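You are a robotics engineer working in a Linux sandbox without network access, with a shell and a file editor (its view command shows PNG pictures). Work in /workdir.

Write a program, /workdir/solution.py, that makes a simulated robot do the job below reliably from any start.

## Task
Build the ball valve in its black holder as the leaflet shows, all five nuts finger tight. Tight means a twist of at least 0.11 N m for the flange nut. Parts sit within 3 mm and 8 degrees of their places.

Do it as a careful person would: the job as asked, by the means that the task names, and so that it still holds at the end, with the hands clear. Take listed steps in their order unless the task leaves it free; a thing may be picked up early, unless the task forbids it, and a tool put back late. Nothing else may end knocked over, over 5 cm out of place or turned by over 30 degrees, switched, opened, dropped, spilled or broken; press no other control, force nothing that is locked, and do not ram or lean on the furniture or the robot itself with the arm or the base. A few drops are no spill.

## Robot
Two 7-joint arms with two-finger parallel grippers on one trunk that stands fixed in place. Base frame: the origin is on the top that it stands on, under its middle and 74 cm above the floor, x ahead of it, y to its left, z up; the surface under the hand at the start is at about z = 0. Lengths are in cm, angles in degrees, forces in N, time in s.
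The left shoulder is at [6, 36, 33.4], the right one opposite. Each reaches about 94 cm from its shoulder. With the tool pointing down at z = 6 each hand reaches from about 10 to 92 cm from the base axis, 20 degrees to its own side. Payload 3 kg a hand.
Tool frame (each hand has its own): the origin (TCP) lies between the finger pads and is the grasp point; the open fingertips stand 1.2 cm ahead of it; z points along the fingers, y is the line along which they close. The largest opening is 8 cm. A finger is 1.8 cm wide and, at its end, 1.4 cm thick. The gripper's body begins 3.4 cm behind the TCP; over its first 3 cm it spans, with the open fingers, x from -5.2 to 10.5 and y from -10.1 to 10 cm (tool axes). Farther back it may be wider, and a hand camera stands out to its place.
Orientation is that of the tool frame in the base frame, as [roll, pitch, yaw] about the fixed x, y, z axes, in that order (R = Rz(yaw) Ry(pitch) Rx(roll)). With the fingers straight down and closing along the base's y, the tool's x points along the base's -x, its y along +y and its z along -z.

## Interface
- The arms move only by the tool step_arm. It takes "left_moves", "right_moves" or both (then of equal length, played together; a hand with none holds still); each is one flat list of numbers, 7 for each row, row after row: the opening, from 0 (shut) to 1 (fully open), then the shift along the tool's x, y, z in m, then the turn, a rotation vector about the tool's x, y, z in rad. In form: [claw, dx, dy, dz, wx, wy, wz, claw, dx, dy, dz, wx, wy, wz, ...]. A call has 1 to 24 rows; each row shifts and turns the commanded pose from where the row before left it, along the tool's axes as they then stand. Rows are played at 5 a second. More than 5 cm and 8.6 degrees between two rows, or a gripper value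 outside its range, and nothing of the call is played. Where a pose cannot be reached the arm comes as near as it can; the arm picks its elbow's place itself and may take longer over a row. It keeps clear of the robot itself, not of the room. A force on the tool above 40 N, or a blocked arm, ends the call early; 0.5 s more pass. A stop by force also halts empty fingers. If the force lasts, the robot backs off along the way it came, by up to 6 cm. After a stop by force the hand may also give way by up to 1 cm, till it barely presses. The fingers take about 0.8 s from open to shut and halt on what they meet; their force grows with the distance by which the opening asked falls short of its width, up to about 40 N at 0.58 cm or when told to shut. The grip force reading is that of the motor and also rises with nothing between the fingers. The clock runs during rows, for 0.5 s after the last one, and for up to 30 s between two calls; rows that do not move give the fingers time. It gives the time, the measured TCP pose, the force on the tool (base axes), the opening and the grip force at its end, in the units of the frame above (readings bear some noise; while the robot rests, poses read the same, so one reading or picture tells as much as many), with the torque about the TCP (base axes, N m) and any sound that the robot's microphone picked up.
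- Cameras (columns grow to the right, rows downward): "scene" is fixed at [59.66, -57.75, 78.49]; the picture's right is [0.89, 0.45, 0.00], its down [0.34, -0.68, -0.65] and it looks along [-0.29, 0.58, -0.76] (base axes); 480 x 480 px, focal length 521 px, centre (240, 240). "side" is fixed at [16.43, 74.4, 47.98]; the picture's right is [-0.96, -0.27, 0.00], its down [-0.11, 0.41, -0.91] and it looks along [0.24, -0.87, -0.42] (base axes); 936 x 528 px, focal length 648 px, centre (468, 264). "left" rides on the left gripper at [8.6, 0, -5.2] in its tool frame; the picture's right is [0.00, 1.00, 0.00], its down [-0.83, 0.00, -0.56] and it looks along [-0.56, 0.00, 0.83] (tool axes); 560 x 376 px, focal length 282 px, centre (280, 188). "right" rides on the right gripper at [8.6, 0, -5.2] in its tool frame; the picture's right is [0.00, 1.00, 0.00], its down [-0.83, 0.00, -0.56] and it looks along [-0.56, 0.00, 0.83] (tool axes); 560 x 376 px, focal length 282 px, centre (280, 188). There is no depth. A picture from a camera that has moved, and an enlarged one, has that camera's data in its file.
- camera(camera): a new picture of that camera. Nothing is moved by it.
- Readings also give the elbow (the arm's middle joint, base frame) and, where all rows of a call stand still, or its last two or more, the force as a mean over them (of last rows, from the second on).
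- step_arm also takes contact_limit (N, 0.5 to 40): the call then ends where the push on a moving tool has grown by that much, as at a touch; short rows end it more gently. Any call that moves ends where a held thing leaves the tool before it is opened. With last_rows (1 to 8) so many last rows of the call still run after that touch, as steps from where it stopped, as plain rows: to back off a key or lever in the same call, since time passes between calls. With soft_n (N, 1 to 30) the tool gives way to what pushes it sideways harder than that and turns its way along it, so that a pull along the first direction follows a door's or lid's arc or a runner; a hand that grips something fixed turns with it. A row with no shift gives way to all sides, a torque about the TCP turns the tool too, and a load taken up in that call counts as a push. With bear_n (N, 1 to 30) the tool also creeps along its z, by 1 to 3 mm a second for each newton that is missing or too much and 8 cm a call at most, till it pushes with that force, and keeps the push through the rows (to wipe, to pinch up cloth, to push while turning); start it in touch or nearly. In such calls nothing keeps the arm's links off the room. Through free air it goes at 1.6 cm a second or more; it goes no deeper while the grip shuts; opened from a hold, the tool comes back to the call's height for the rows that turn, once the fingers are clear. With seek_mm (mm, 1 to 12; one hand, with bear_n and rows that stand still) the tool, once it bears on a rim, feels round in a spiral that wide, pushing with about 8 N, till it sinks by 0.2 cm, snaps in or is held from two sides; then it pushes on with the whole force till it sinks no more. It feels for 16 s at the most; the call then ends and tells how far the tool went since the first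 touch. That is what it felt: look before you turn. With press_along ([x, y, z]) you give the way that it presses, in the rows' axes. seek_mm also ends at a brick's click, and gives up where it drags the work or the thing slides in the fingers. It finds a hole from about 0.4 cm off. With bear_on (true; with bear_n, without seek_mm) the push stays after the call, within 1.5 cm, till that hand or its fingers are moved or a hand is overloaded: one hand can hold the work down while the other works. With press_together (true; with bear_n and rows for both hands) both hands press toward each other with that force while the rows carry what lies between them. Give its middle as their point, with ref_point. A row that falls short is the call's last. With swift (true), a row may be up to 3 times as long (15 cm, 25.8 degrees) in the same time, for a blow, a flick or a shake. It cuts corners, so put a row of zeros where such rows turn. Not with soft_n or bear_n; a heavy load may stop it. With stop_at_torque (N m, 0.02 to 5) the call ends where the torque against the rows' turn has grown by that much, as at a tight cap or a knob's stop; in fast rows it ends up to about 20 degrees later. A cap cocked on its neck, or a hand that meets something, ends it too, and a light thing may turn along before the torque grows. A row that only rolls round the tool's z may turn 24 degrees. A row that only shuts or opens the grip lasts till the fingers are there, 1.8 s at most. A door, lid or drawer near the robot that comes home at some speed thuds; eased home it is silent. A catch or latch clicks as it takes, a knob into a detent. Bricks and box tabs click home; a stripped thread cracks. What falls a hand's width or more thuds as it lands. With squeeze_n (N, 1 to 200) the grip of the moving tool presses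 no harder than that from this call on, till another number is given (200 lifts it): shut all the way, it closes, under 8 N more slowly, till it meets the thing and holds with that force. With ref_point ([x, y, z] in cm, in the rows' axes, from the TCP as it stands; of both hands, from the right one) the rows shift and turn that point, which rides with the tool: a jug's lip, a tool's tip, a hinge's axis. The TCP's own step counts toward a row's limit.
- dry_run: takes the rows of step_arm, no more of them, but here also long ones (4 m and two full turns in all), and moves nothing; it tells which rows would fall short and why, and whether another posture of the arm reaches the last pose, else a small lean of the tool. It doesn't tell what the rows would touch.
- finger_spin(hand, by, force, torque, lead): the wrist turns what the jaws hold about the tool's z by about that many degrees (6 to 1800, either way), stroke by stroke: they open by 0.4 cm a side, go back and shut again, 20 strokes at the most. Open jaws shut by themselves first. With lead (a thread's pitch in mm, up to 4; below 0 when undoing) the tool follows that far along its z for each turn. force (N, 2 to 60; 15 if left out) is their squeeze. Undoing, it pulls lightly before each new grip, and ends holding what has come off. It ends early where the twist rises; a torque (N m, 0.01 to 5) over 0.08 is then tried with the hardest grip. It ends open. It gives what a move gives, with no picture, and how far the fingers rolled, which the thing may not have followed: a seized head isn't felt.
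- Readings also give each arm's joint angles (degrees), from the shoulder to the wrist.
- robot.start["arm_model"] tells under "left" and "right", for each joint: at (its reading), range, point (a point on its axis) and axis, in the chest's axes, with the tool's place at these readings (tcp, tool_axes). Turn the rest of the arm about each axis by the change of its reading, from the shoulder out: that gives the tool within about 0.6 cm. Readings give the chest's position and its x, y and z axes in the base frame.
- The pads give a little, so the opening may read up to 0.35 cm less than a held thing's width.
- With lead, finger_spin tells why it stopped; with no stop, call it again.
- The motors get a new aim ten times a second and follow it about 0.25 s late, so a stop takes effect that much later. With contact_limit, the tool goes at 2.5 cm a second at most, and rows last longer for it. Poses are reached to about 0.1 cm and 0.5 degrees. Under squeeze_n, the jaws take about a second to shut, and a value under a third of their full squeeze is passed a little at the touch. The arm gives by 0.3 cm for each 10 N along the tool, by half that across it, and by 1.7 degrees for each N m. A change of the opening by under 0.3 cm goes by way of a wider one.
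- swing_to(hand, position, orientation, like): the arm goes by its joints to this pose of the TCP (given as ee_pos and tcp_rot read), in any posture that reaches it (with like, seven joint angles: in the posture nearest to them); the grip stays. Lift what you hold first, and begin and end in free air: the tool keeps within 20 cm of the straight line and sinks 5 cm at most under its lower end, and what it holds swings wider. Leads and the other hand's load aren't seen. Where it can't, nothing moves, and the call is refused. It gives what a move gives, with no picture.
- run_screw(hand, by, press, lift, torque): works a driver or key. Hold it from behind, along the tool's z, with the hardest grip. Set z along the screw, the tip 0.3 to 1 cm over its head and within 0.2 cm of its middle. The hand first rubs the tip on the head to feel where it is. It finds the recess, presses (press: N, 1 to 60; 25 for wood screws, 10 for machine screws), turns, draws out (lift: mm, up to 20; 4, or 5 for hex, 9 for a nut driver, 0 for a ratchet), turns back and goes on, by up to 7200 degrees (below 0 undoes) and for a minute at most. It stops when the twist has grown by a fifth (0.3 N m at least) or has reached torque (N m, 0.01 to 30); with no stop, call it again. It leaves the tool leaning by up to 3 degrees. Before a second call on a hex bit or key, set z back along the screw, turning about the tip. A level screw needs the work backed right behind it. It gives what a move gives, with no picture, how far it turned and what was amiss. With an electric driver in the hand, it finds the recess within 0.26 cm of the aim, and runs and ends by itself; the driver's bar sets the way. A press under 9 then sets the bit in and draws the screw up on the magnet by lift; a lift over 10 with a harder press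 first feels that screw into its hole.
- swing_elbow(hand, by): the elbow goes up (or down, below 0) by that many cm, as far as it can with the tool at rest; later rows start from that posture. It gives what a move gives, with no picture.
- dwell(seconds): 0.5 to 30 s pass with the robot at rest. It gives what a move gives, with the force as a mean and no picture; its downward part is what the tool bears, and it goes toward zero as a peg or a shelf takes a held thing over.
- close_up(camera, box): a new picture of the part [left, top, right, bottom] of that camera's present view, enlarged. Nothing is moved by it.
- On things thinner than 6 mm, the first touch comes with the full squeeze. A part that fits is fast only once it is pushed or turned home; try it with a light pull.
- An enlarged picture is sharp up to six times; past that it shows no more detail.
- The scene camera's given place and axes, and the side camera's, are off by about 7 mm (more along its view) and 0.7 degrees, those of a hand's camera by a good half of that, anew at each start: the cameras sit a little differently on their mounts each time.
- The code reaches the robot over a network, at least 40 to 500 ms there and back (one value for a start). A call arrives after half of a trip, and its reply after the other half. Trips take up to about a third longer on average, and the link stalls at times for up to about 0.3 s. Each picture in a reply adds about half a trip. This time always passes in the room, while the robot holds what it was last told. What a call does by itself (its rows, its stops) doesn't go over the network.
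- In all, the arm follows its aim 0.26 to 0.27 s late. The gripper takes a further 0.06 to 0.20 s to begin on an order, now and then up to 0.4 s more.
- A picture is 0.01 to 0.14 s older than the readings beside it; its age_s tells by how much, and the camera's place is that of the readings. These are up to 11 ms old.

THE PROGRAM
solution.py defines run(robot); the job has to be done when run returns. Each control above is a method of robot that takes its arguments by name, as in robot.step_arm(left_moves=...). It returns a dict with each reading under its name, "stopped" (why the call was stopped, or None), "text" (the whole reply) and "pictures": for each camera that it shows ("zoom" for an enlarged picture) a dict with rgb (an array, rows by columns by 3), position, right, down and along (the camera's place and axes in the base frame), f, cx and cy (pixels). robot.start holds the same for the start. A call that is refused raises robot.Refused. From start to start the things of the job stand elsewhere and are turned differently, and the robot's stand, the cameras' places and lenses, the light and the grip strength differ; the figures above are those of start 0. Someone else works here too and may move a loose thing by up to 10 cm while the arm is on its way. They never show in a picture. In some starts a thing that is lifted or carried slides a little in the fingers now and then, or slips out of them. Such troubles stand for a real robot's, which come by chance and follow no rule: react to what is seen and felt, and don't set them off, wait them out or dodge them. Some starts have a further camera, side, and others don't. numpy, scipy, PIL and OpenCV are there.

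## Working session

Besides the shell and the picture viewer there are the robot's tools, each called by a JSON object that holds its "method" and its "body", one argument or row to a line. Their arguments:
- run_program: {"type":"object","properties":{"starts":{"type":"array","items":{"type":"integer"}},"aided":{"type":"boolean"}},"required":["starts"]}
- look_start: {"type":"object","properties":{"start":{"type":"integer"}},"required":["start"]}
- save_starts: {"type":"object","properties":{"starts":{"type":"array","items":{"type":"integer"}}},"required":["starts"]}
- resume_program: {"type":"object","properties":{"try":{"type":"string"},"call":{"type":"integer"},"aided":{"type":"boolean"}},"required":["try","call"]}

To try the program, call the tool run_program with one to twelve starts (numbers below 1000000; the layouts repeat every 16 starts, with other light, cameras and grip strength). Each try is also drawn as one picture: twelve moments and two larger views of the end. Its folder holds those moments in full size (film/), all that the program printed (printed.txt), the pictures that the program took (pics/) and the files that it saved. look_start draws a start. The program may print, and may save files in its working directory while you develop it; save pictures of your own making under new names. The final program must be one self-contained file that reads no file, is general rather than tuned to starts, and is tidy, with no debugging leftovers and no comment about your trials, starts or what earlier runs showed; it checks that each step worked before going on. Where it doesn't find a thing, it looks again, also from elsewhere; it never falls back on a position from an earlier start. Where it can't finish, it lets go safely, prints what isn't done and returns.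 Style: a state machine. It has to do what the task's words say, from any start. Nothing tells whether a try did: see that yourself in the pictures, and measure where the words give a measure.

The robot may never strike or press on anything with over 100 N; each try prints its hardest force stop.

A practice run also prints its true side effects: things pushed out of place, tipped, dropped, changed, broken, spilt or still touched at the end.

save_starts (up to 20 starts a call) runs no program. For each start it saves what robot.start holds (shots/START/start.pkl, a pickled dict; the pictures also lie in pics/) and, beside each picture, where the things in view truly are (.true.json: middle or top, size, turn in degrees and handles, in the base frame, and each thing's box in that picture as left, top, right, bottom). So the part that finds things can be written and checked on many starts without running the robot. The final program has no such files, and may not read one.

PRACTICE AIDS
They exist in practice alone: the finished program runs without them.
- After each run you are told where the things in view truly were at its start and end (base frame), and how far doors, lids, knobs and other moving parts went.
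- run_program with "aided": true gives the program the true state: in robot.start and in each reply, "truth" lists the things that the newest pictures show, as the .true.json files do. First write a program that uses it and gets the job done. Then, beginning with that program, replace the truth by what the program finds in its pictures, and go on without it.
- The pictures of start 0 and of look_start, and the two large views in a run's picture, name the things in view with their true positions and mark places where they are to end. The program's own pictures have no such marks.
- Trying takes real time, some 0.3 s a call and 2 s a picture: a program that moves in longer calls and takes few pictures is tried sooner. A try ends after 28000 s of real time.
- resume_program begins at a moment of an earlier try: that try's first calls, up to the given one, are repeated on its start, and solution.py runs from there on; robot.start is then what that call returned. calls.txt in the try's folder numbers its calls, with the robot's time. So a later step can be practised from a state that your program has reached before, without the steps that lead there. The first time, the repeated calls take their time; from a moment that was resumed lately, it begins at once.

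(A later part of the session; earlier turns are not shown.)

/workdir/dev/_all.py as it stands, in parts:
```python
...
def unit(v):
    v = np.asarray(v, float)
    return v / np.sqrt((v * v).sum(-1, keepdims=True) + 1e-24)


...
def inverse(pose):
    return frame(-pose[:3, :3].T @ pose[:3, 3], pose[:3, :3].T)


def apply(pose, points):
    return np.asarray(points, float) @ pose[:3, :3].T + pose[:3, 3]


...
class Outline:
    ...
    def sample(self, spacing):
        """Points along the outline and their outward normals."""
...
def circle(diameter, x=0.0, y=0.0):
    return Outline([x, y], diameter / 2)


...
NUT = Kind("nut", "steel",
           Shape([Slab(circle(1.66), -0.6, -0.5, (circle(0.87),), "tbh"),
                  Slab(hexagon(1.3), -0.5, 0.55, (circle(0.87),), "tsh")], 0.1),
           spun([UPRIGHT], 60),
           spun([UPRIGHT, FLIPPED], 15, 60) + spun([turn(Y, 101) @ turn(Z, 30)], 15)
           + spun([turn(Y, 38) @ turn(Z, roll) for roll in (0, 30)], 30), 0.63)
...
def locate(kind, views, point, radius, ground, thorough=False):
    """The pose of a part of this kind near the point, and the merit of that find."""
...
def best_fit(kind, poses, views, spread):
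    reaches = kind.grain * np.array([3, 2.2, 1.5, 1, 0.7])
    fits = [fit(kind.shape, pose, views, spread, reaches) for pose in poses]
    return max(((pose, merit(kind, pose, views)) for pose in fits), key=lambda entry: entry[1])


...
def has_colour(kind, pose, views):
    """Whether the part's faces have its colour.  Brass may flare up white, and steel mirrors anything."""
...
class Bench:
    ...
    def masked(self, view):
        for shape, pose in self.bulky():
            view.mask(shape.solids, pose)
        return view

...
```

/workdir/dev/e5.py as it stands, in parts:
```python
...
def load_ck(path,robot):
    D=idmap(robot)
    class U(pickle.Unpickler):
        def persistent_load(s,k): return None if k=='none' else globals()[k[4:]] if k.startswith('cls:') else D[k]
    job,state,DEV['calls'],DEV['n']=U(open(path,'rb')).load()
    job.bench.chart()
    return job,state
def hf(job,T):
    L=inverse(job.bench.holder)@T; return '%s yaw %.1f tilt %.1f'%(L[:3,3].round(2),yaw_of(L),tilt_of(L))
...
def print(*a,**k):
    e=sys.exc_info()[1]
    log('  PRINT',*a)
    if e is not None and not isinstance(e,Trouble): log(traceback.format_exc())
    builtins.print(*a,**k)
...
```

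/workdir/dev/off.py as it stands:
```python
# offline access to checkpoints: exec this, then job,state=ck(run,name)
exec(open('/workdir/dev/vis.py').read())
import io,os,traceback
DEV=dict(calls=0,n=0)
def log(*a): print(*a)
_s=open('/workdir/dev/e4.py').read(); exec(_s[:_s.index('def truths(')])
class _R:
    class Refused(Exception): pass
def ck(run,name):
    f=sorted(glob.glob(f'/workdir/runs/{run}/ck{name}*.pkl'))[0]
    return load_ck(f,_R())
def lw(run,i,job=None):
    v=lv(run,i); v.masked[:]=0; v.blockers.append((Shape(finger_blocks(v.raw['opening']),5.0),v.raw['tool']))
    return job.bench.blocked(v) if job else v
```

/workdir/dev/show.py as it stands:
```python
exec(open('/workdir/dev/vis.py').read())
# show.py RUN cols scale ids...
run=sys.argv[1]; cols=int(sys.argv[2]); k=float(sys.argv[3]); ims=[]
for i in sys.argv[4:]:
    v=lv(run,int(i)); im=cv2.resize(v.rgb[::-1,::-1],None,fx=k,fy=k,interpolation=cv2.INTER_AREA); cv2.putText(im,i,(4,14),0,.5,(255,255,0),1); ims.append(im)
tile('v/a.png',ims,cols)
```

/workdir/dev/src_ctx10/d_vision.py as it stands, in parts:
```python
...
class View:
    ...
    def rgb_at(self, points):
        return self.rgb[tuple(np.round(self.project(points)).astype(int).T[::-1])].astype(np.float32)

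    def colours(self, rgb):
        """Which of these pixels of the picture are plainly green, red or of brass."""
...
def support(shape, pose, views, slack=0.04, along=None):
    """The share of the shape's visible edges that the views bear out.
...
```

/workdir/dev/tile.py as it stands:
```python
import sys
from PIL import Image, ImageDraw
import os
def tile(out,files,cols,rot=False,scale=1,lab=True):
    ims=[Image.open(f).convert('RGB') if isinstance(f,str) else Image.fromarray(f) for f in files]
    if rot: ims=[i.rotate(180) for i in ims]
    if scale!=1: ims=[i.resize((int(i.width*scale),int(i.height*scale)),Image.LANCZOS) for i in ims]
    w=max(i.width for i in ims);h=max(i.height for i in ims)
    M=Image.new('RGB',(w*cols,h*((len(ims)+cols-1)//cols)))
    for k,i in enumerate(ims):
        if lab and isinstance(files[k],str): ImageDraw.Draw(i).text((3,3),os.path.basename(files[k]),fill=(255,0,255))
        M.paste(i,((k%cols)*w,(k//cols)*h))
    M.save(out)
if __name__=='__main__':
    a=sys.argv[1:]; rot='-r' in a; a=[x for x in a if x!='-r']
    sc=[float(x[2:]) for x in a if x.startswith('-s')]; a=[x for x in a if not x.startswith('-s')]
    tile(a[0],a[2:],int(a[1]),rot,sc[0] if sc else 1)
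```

```bash
cd /workdir; sed -n '1,200p' src/e_finding.py | sed '/^def slid/,/^def blobs/{/^def blobs/!d}' | sed -n '1,175p'
```

```text
def calibrate(views, holder):
    """Find each hand camera's true mount and the holder's pose from each hand's views of the holder."""
    hands = list(views)
    guesses = [holder @ turn(Z, degrees) for degrees in (-3, -1.5, 0, 1.5, 3)]
    marks = HOLDER.rims[0, ::5]
    seen = {}
    for view in itertools.chain(*views.values()):
        view.pose = view.reported
        pose = search(HOLDER, guesses, [view], grid(2.0, 0.15), 0.15)[0][1]
        pose = fit(HOLDER_MARKS, pose, [view], (0.3, 0.3, 0.6, 1, 1, 1), (0.25, 0.15, 0.1))
        seen[view] = view.project(apply(pose, marks))
    spread = np.r_[1, 1, 0, 0, 0, 0.05, np.tile(np.repeat([0.5, 0.01], 3), len(hands))]
    steps, guess = np.zeros(len(spread)), holder
    for reach in (None, None, 0.15, 0.1, 0.07, 0.05, 0.05):
        blocks = []
        for k, hand in enumerate(hands):
            for view in views[hand]:
                view.pose = view.reported @ nudged(np.eye(4), steps[6 * k + 6:6 * k + 12])
                limit = max(2.5, (reach or 0.3) * view.scale(holder[:3, 3]))
                if reach:
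                    points, pixels, normals = view.model_edges(HOLDER_MARKS, holder)
                    offsets, worth = view.match(pixels, normals, limit)
                else:
                    points, normals = np.repeat(apply(holder, marks), 2, axis=0), np.tile(np.eye(2), (len(marks), 1))
                    offsets = (seen[view] - view.project(points[::2])).ravel()
                    worth = np.ones(len(points))
                gain = view.sensitivity(points, normals)
                slopes = np.zeros((len(points), len(spread)))
                slopes[:, :6] = np.c_[gain, np.cross(points - holder[:3, 3], gain)]
                slopes[:, 6 * k + 6:6 * k + 12] = -np.c_[gain @ view.pose[:3, :3],
                                                         np.cross(points - view.eye, gain) @ view.pose[:3, :3]]
                blocks.append(np.c_[np.c_[slopes, offsets] / limit, worth])
        rows = np.vstack(blocks)
        slopes, offsets, worth = rows[:, :-2], rows[:, -2], rows[:, -1]
        steps = spread * robust_solve(slopes * spread, offsets + slopes @ steps, worth, offsets * bool(reach))
        holder = nudged(guess, steps[:6])
    return {hand: nudged(np.eye(4), steps[6 * k + 6:6 * k + 12]) for k, hand in enumerate(hands)}, holder


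def locate(kind, views, point, radius, ground, thorough=False):
    """The pose of a part of this kind near the point, and the merit of that find."""
    radius += 0.25 * min(kind.reach - 1, 3)
    heights = np.arange(0, 1.7, 2.5 * kind.grain) if len(views) > 1 else (0.0, 0.8)
    floor = ground.height(point + grid(radius + 1, 1.0)).min()
    poses = [shift(*point[:2], floor - kind.lowest(rest)) @ rest for rest in kind.rests]
    spread = (0.2, 0.2, 0.3, 12, 12, 12) if len(views) > 1 else (0.2, 0.2, 0.1, 4, 4, 12)
    leaders = []
    for band in ([0.0], [0.8], heights) if thorough else (heights,):
        offsets = grid(radius, kind.grain * (2 if len(band) > 1 else 1.2), band)
        found = search(kind.shape, poses, views, offsets, 1.5 * kind.grain)
        tilts = [round(tilt_of(pose)) for _, pose in found]
        leaders += [pose for k, (_, pose) in enumerate(found) if k < 3 or tilts[k] not in tilts[:k]]
    pose, worth = best_fit(kind, leaders, views, spread)
    if thorough:
        poses = [frame(pose[:3, 3], rest[:3, :3]) for rest in kind.rests] + [pose @ roll for roll in spun([UPRIGHT], 10, 180)]
        found = search(kind.shape, poses, views, grid(0.12, 0.06, (-0.1, 0, 0.1)), 0.6 * kind.grain)
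        pose, worth = best_fit(kind, [pose] + [each for _, each in found[:4]], views, spread)
    return pose, worth


def best_fit(kind, poses, views, spread):
    reaches = kind.grain * np.array([3, 2.2, 1.5, 1, 0.7])
    fits = [fit(kind.shape, pose, views, spread, reaches) for pose in poses]
    return max(((pose, merit(kind, pose, views)) for pose in fits), key=lambda entry: entry[1])


def merit(kind, pose, views):
    """About 1 where the views show such a part in that pose, and well under 0.7 where they do not."""
    shown = max(view.shows(apply(pose, kind.shape.rims[0, ::3])).mean() for view in views)
    worth = support(kind.shape, pose, views) / kind.clarity * min(1.0, shown / 0.35)
    return worth if has_colour(kind, pose, views) else 0.6 * worth


def has_colour(kind, pose, views):
    """Whether the part's faces have its colour.  Brass may flare up white, and steel mirrors anything."""
    points, _, sides, faces = kind.shape.rims
    skin, normals = points - 0.18 * sides, faces
    if kind is SEAT:  # it is mostly seen edge-on
        skin, normals = np.vstack([skin, points - 0.25 * faces]), np.vstack([faces, sides])
    shades, shares = [], []
    for view in views:
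        eye = apply(inverse(pose), view.eye)
        facing = (unit(eye - skin) * normals).sum(1) > 0.3 * (kind is SEAT)
        inner = apply(pose, skin[facing & ~kind.shape.hides(skin, eye) if kind is SEAT else facing])
        outer = pose[:3, 3] + np.pad(circle(2 * kind.reach + 1).sample(0.5)[0], ((0, 0), (0, 1)))
        inner, outer = (view.rgb_at(spots[view.shows(spots)]) for spots in (inner, outer))
        if len(inner) > 5:
            around = np.median(outer.sum(1) if len(outer) > 5 else inner.sum(1))
            if kind.colour == "black":
                around = max(around, np.median(view.rgb[::8, ::8].sum(-1)))
            shades.append(np.median(inner.sum(1)) / around)
            shares.append({name: pixels.mean() for name, pixels in view.colours(inner).items()})
    if not shades:
        return False
    strongest = {name: max(share[name] for share in shares) for name in shares[0]}
    if kind.colour in strongest:
        return strongest[kind.colour] > 0.3 or (kind.colour == "brass" and min(shades) > 1.25)
    tints = [max(share.values()) for share in shares]
    if (np.mean(tints) if kind.colour == "white" else max(tints)) > 0.5:
        return False
    return (max(shades) < 0.75) == (kind.colour == "black") or kind in (NUT, BALL)


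def settled(kind, pose, views, ground):
    """The pose made exact if the part plainly rests on a level surface, or at least reaches down to one."""
    under = ground.height(apply(pose, kind.shape.rims[0]))
    floor = min(np.unique(under), key=lambda z: abs(z - kind.lowest(pose)))
    needed = merit(kind, pose, views) - 0.12
    if kind.reach < 3 and np.ptp(np.minimum(under, 0.8)) < 0.1:  # small parts leave much doubt as to their height
        needed = min(needed, 0.76)
    up = max(((rest @ twin)[2, :3] for rest in kind.stable for twin in kind.twins), key=lambda up: up @ pose[2, :3])
    for tilt in (align(pose[:3, :3] @ up, Z), UPRIGHT):
        resting = frame(pose[:3, 3], (tilt @ pose)[:3, :3])
        resting[2, 3] += floor - kind.lowest(resting)
        if angle_of(tilt) < 20 / np.sqrt(kind.reach) and distance(resting, pose) < 0.3:
            resting, worth = best_fit(kind, [resting], views, (0.2, 0.2, 0.02, 0, 0, 10))
            if worth > needed:
                return resting
    return pose


def blobs(view, colour, least_area, height):
    """The middles of the patches of this colour that are at least so many square cm, the largest first."""
    mask = view.colours(cv2.blur(view.rgb, (3, 3)))[colour].astype(np.uint8) & (1 - view.masked)
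    _, _, stats, middles = cv2.connectedComponentsWithStats(cv2.morphologyEx(mask, cv2.MORPH_CLOSE, np.ones((5, 5))))
    points = view.on_level(middles[1:], height)
    areas = stats[1:, cv2.CC_STAT_AREA] / np.array([view.scale(point) ** 2 for point in points])
    return [points[k] for k in np.argsort(-areas) if areas[k] > least_area]


def knots(view):
    """Points of the table round which edges run every way, each with its strength."""
    scale = view.scale(view.on_level(view.centre, 1.0))
    zoom = min(1.0, round(10 / scale, 1))
    gx, gy = view.gradients(0.9, zoom)
    damping = 1 / (np.sqrt((gx * gx + gy * gy).sum(-1)) + 3)
    xx, xy, yy = (cv2.GaussianBlur((a * b).sum(-1) * damping, (0, 0), 0.7 * scale * zoom)
                  for a, b in ((gx, gx), (gx, gy), (gy, gy)))
    strength = (xx + yy) / 2 - np.hypot((xx - yy) / 2, xy)
    peaks = (strength == ndimage.maximum_filter(strength, int(1.1 * scale * zoom) | 1)) & (strength > 1.2)
    points = view.on_level((np.argwhere(peaks)[:, ::-1] + 0.5) / zoom - 0.5, 1.2)
    shown = view.shows(points, 8)
    return list(zip(strength[peaks][shown], points[shown]))


@dataclass(eq=False)
class Spot:
    """Something that lies about: for each kind that it might be, its pose and the merit of that guess."""
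    point: np.ndarray
    guesses: dict
    views: list = field(default_factory=list)  # the close views, once it has been examined

    LUMP = Shape([Slab(circle(1.5), -0.6, 0.4)])

    @property
    def kind(self):
        best = max(self.guesses, key=self.merit)
        return best if self.merit(best) > 0.7 else None

    @property
    def pose(self):
        return frame(self.point) if self.kind is None else self.guesses[self.kind][0]

    @property
    def body(self):
        return self.LUMP if self.kind is None else self.kind.shape, self.pose

    def merit(self, kind):
        return self.guesses[kind][1] if kind in self.guesses else 0.0

    def promise(self, kind):
        return 1.6 * self.merit(kind) - 0.6 * max(map(self.merit, self.guesses))

    def covers(self, point, margin):
        shape, pose = self.body
```

```bash
cd /workdir; export OMP_NUM_THREADS=1; grep "steel washer\|survey" runs/025_start58/log.txt | grep "examine\|survey" | head -5 | cut -c1-200; sed -n '/^    def covers/,$p' src/e_finding.py | head -60; python3 dev/show.py 025_start53 3 1 238 239 240 $(grep -m1 "examine steel washer" runs/025_start58/log.txt | grep -o "\[[0-9, ]*\]" | sed -n 1p | tr -d '[],' >/tmp/ids; echo); mv v/a.png v/b.png; python3 dev/show.py 025_start58 3 1 $(cat /tmp/ids); python3 dev/tile.py v/a.png 1 v/b.png v/a.png
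```

```text
[82 125s]   survey 960 seat0.80(-17,-6) seat0.80(-23,-7) ball0.80(-31,-6) gask1.18(-28,4) leve1.23(31,-1) bonn1.14(-0,-18) glan1.03(34,13) pack1.02(8,-16) nut0.85(-6,12) nut1.03(43,-2) pack1.02(8,-16)
[792 1453s]   examine steel washer False [190, 191, 192] [-20.04   7.84   0.84] yaw 80.4 tilt 2.1 {'steel ': 0.79} | steel  [-20.    7.9   0.9] y5 t0
[798 1460s]   survey 145 nut0.78(8,-16) nut0.87(-24,-29) nut0.85(-6,12) nut0.82(-25,6)
[804 1473s]   examine steel washer False [196, 197] [  8.08 -16.06   1.2 ] yaw 90.0 tilt 0.0 {'nut': 0.13, 'steel ': 0.06} | 
[810 1483s]   examine steel washer False [198, 199] [ -5.47 -24.81   1.2 ] yaw 90.0 tilt 0.0 {'steel ': 0.39} | 
    def covers(self, point, margin):
        shape, pose = self.body
        return shape.depth(apply(inverse(pose), point * [1, 1, 0] + np.outer(np.arange(0, 12, 0.3), Z))).max() > -margin


def guess(kinds, views, point, radius, ground):
    return Spot(point, {kind: locate(kind, views, point, radius, ground) for kind in kinds})


def find_spots(views, area, known, wanted, ground):
    """The spots in these views that are not known yet, as guesses among the wanted kinds.

    area holds points that cover the part of the table that counts.
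    """
    def showing(point):
        shown = [view for view in views if view.shows(point[None], 8)[0]]
        return sorted(shown, key=lambda view: np.linalg.norm(view.project(point) - view.centre))[:2]

    def strongest_knots():
        return sorted((knot for view in views for knot in knots(view)
                       if np.linalg.norm(area - knot[1], axis=1).min() < 3), key=lambda knot: -knot[0])

    found = []
    for kind in [kind for kind in (GASKET, LEVER, BONNET) if kind in wanted]:
        if kind is BONNET:
            points = [point for _, point in strongest_knots()]
        else:
            points = [point for view in views for point in blobs(view, kind.colour, 5, 1.3)[:1]]
        spots = [guess([kind], showing(point), point, 1.5, ground) for point in points[:25] if showing(point)]
        best = max(spots, key=lambda spot: spot.merit(kind), default=None)
        if best and best.kind:
            found.append(best)
            for view in views:
                view.mask(kind.shape.solids, best.pose, 3)
    small = [kind for kind in wanted if kind not in (GASKET, LEVER, BONNET)]
    for strength, point in strongest_knots():
        kinds = small if strength > 3 else [kind for kind in small if kind is STEEL_WASHER]
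        if kinds and not any(spot.covers(point, 0.5) for spot in known + found):
            found.append(guess(kinds, showing(point), point, 1.2, ground))
    return found


def find_holder(view):
    """The holder's pose, with its y axis away from the robot, or None."""
    brightness = view.rgb.max(-1).astype(np.float32)

    def surroundings(point):
        pixels = view.project(point * [1, 1, 0] + np.c_[circle(11).sample(0.5)[0], np.ones(68)])
        return np.percentile(cv2.remap(brightness, pixels[None].astype(np.float32), None, cv2.INTER_LINEAR,
                                       borderMode=cv2.BORDER_REPLICATE), 30)

    found = [search(HOLDER, [shift(*point[:2]) @ turn(Z, yaw) for yaw in range(0, 180, 6)], [view], grid(4, 0.3), 0.25)[0]
             for point in sorted(blobs(view, "brass", 8, 4.5), key=surroundings)[:3]]
    if not found:
        return None
    pose = fit(HOLDER, max(found, key=lambda entry: entry[0])[1], [view], (0.5, 0.5, 0, 0, 0, 4), (0.6, 0.4, 0.3))
    if support(HOLDER, pose, [view], 0.25) < 0.6:
        return None
    return pose if pose[:2, 1] @ pose[:2, 3] > 0 else pose @ turn(Z, 180)
```

View /workdir/v/a.png

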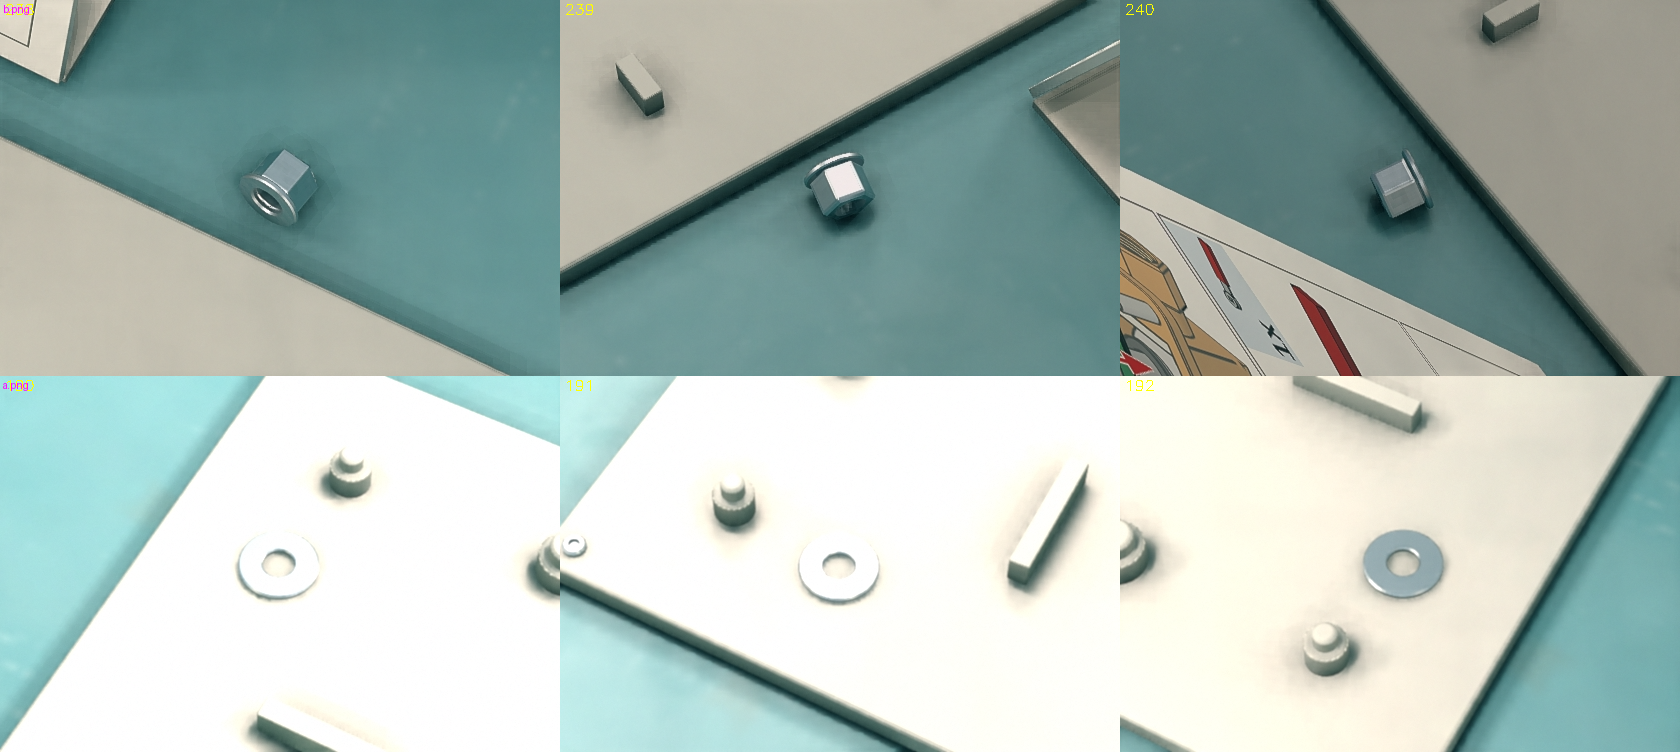

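```bash
cd /workdir; export OMP_NUM_THREADS=1; sed -n '/def colours/,/^$/p' src/d_vision.py; cat > /tmp/a.py <<'E'
exec(open('/workdir/dev/off.py').read())
f=sorted(glob.glob('/workdir/runs/025_start53/ck09*_find.pkl'))[0]
j,_=load_ck(f,_R()); b=j.bench
V=[lw('025_start53',i,j) for i in (238,239,240)]
p=apply(b.holder,[25.62,13.34,.75])
pose,w=locate(NUT,V,p,1.5,b.ground,True)
print(hf(j,pose),w,support(NUT.shape,pose,V)/NUT.clarity,has_colour(NUT,pose,V))
points,_,sides,faces=NUT.shape.rims
for v in V:
    skin=points-.18*sides; eye=apply(inverse(pose),v.eye); facing=(unit(eye-skin)*faces).sum(1)>0
    inner=v.rgb_at(apply(pose,skin[facing])); outer=v.rgb_at(pose[:3,3]+np.pad(circle(3).sample(.5)[0],((0,0),(0,1))))
    print(np.median(inner,0),{k:round(x.mean(),2) for k,x in v.colours(inner).items()},np.median(outer,0),{k:round(x.mean(),2) for k,x in v.colours(outer).items()})
E
python3 /tmp/a.py
```

```text
    def colours(self, rgb):
        """Which of these pixels of the picture are plainly green, red or of brass."""
        sample = self.rgb[::8, ::8].astype(np.float32) + 6
        red, green, blue = np.moveaxis(rgb.astype(np.float32) + 6, -1, 0)
        blue = blue * np.clip(np.median(sample[..., 1] / sample[..., 2]), 0.8, 1.15)
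        is_red = (red > 1.7 * green) & (green < 1.35 * blue)
        return {"green": (green > 1.15 * blue) & (green > 1.25 * red),
                "red": is_red,
                "brass": (red > 1.35 * blue) & (red > 0.85 * green) & ~is_red}

[25.62 13.35  0.77] yaw -171.9 tilt 101.1 1.183784514159573 1.183784514159573 True
[ 77. 112. 111.] {'green': np.float64(0.0), 'red': np.float64(0.0), 'brass': np.float64(0.0)} [ 90.  134.5 134. ] {'green': np.float64(0.0), 'red': np.float64(0.0), 'brass': np.float64(0.0)}
[42.5 78.  79.5] {'green': np.float64(0.0), 'red': np.float64(0.0), 'brass': np.float64(0.0)} [ 92.5 127.  125. ] {'green': np.float64(0.0), 'red': np.float64(0.0), 'brass': np.float64(0.0)}
[58. 88. 90.] {'green': np.float64(0.0), 'red': np.float64(0.0), 'brass': np.float64(0.0)} [ 69.5 102.5 101.5] {'green': np.float64(0.0), 'red': np.float64(0.0), 'brass': np.float64(0.0)}
```

```bash
cd /workdir; export OMP_NUM_THREADS=1; cat > /tmp/a.py <<'E'
exec(open('/workdir/dev/off.py').read())
f=sorted(glob.glob('/workdir/runs/025_start53/ck09*_find.pkl'))[0]
j,_=load_ck(f,_R()); b=j.bench
s=[s for s in b.spots if s.kind is NUT][0]; p=s.pose[:3,3]; print(f,hf(j,s.pose),s.guesses.keys().__len__())
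V=[b.masked(lw('025_start53',i,j)) for i in (238,239,240)]
print([v.masked.mean() for v in V])
for n in (2,3):
  for d in ([0,0,0],[.03,0,0],[0,.04,0],[.05,.05,0]):
    pose,w=locate(NUT,V[:n],p+d,1.5,b.ground,True)
    print(n,hf(j,pose),round(w,2),round(support(NUT.shape,pose,V[:n])/NUT.clarity,2),has_colour(NUT,pose,V[:n]),'| known',round(best_fit(NUT,[s.pose],V[:n],(0.2, 0.2, 0.3, 12, 12, 12))[1],2))
E
python3 /tmp/a.py
```

```text
/workdir/runs/025_start53/ck0913_find.pkl [25.62 13.34  0.75] yaw -171.5 tilt 101.0 1
[np.float64(0.03589950607902736), np.float64(0.05496295592705167), np.float64(0.3366688829787234)]
2 [25.69 13.62  0.79] yaw -16.8 tilt 96.0 0.78 0.78 True | known 1.14
2 [25.69 13.62  0.79] yaw -16.8 tilt 96.1 0.78 0.78 True | known 1.14
2 [25.67 13.58  0.77] yaw -15.1 tilt 101.1 0.77 0.77 True | known 1.14
2 [25.69 13.62  0.79] yaw -16.8 tilt 96.0 0.79 0.79 True | known 1.14
3 [25.66 13.6   0.76] yaw 3.4 tilt 100.5 0.7 0.7 True | known 1.18
3 [25.66 13.6   0.77] yaw 3.1 tilt 100.3 0.69 0.69 True | known 1.18
3 [25.62 13.35  0.77] yaw -171.9 tilt 101.0 1.18 1.18 True | known 1.18
3 [25.62 13.35  0.77] yaw -172.0 tilt 101.0 1.19 1.19 True | known 1.18
```

```bash
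cd /workdir; cp -r src dev/src_ctx11; cat dev/sub.py; cat dev/plan4.py | head -60; grep -n "def grid" -A8 src/*.py; grep -n "def hexagon" -B12 -A6 src/b_shapes.py | head -60
```

```text
def sub(f,a,b,n=1):
    f=f if f.startswith('/') else '/workdir/'+f
    s=open(f).read(); assert s.count(a)>=1,(f,a); assert n!=1 or s.count(a)==1,('ambiguous',f,a); open(f,'w').write(s.replace(a,b))
exec(open('/workdir/dev/plan2.py').read().split("if __name__")[0])
C=pickle.load(open('dev/cal012.pkl','rb'))
KK={'seat':SEAT,'ball':BALL,'thrust':THRUST_WASHER,'gasket':GASKET,'bonnet':BONNET,'nut':NUT,'ring':PACKING_RING,'bush':BUSH,'lever':LEVER,'steel':STEEL_WASHER}
def real(s):
    j=setup(s); b=j.bench; M,H=C[s]; tr=pickle.load(open(f'runs/012_start{s}/truth.pkl','rb'))
    for k,t in enumerate(tr):
        F=sorted(glob.glob(f'runs/012_start{s}/part_*_{k}_?.pkl'))
        if len(F)<2 or not t['tilt']: continue
        V=[load(f) for f in F]
        for v in V: v.pose=v.reported@M[v.raw['hand']]; v.blockers=[(RACKS,H)]
        K=KK[F[0].split('_')[-3]]; sp=min([x for x in b.spots if x.kind is K],key=lambda x:np.linalg.norm(x.point-t['centre']))
        p=sp.point if not(K is BALL and t['tilt']>50) else np.array(t['centre'])+[-3.4,0,0]
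        sp.guesses={K:locate(K,V,p,1.,b.ground)}; sp.point=sp.pose[:3,3]
    return j
def walk(j,s):
    b=j.bench; out=[]; t0=time.time(); b.calibrated=True
    while j.todo:
        K=j.kind; sp=[x for x in b.spots if x.kind is K]
        if K is LEVER: O=squaring_options(b,j.ball); O or out.append('square %d %s'%(len(O),O and '%.1f lift %.2f'%(O[0].cost,O[0].lift)))
        if sp:
            j.spot=sp=sp[0]; chain=[]
            for it in range(4):
                t1=time.time(); P=[]
                for n,(P,onward) in enumerate(j.ways_to_pick(sp.pose,b.terrain(sp))):
                    if P: break
                if not P: chain.append('NONE %s'%apply(inverse(b.holder),sp.point).round()); break
                p=P[0]
                if n or it or tilt_of(sp.pose)>2 or p.cost>2.5: chain.append('t%d w%d %d/%.1f%s l%d bite%.1f %.0fs'%(tilt_of(sp.pose),n,len(P),p.cost,p.arm.name[0],angle_between(p.tool[:3,2],-Z),p.grip.bite(p.held),time.time()-t1))
                if onward==j.carry: break
                T=b.terrain(sp); j.arm,j.grip,j.held=p.arm,p.grip,p.held; t2=time.time(); O=j.ways_to_lay(T); j.held=None; chain.append('(%.0fs)'%(time.time()-t2))
                if not O: chain.append('NOPLACE'); break
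                Q=O[0].part; chain.append('>t%d drop%.1f at%s'%(tilt_of(Q),O[0].lift,apply(inverse(b.holder),Q[:3,3])[:2].round()))
                if 5<tilt_of(Q)<40: Q=align(Q[:3,2],Z)@frame(rotation=Q[:3,:3]); Q=shift(*O[0].part[:2,3],K.lowest(O[0].part)-K.lowest(Q))@Q
                sp.guesses={K:(Q,1.)}; sp.point=Q[:3,3]
            if chain: out.append(K.name[:4]+' '+' '.join(chain))
            b.spots.remove(sp)
        j.placed=j.goal(0)
        if K is NUT and j.step.on_stem:
            O=steadying_options(b,b.holder@lever_place(0,3.5)); O or out.append('steady '+str([(o.arm.name[0],int(round(angle_between(o.tool[:3,2],-Z))*np.sign(o.tool[2,0])),int(o.arm.chain.margin(o.joints)),round(o.grip.width,1)) for o in O[:2]]))
        if K is NUT:
            O=spin_options(b,shift(z=.8)@j.placed,j.placed)
            if not O or O[0].cost>2.3: out.append('spin %d %s'%(len(O),O and round(O[0].cost,1)))
        j.tick_off()
    print(s,'%.0fs'%(time.time()-t0),' | '.join(out))
if __name__=='__main__':
    for s in [int(a) for a in sys.argv[1:]]: walk(real(s) if s in C else setup(s),s)
src/d_vision.py:161:def grid(radius, step, heights=(0.0,)):
src/d_vision.py-162-    """Offsets that fill a level disc at each of the heights."""
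src/d_vision.py-163-    ticks = np.arange(-round(radius / step), round(radius / step) + 1) * step
src/d_vision.py-164-    offsets = np.array(list(itertools.product(ticks, ticks, heights)))
src/d_vision.py-165-    return offsets[np.hypot(offsets[:, 0], offsets[:, 1]) <= radius + step / 2]
src/d_vision.py-166-
src/d_vision.py-167-
src/d_vision.py-168-def search(shape, poses, views, offsets, grain):
src/d_vision.py-169-    """Each pose moved by the offset that best puts its edges on those in the views; the best comes first."""
54-        return self.corners[outer] + self.radius * normals, normals
55-
56-
57-def circle(diameter, x=0.0, y=0.0):
58-    return Outline([x, y], diameter / 2)
59-
60-
61-def rectangle(length, width, radius=0.0, x=0.0, y=0.0):
62-    a, b = length / 2 - radius, width / 2 - radius
63-    return Outline(np.array([[a, -b], [a, b], [-a, b], [-a, -b]]) + [x, y], radius)
64-
65-
66:def hexagon(flats):
67-    angles = np.radians(np.arange(6) * 60)
68-    return Outline(np.c_[np.cos(angles), np.sin(angles)] * flats / np.sqrt(3))
69-
70-
71-@dataclass
72-class Slab:
```

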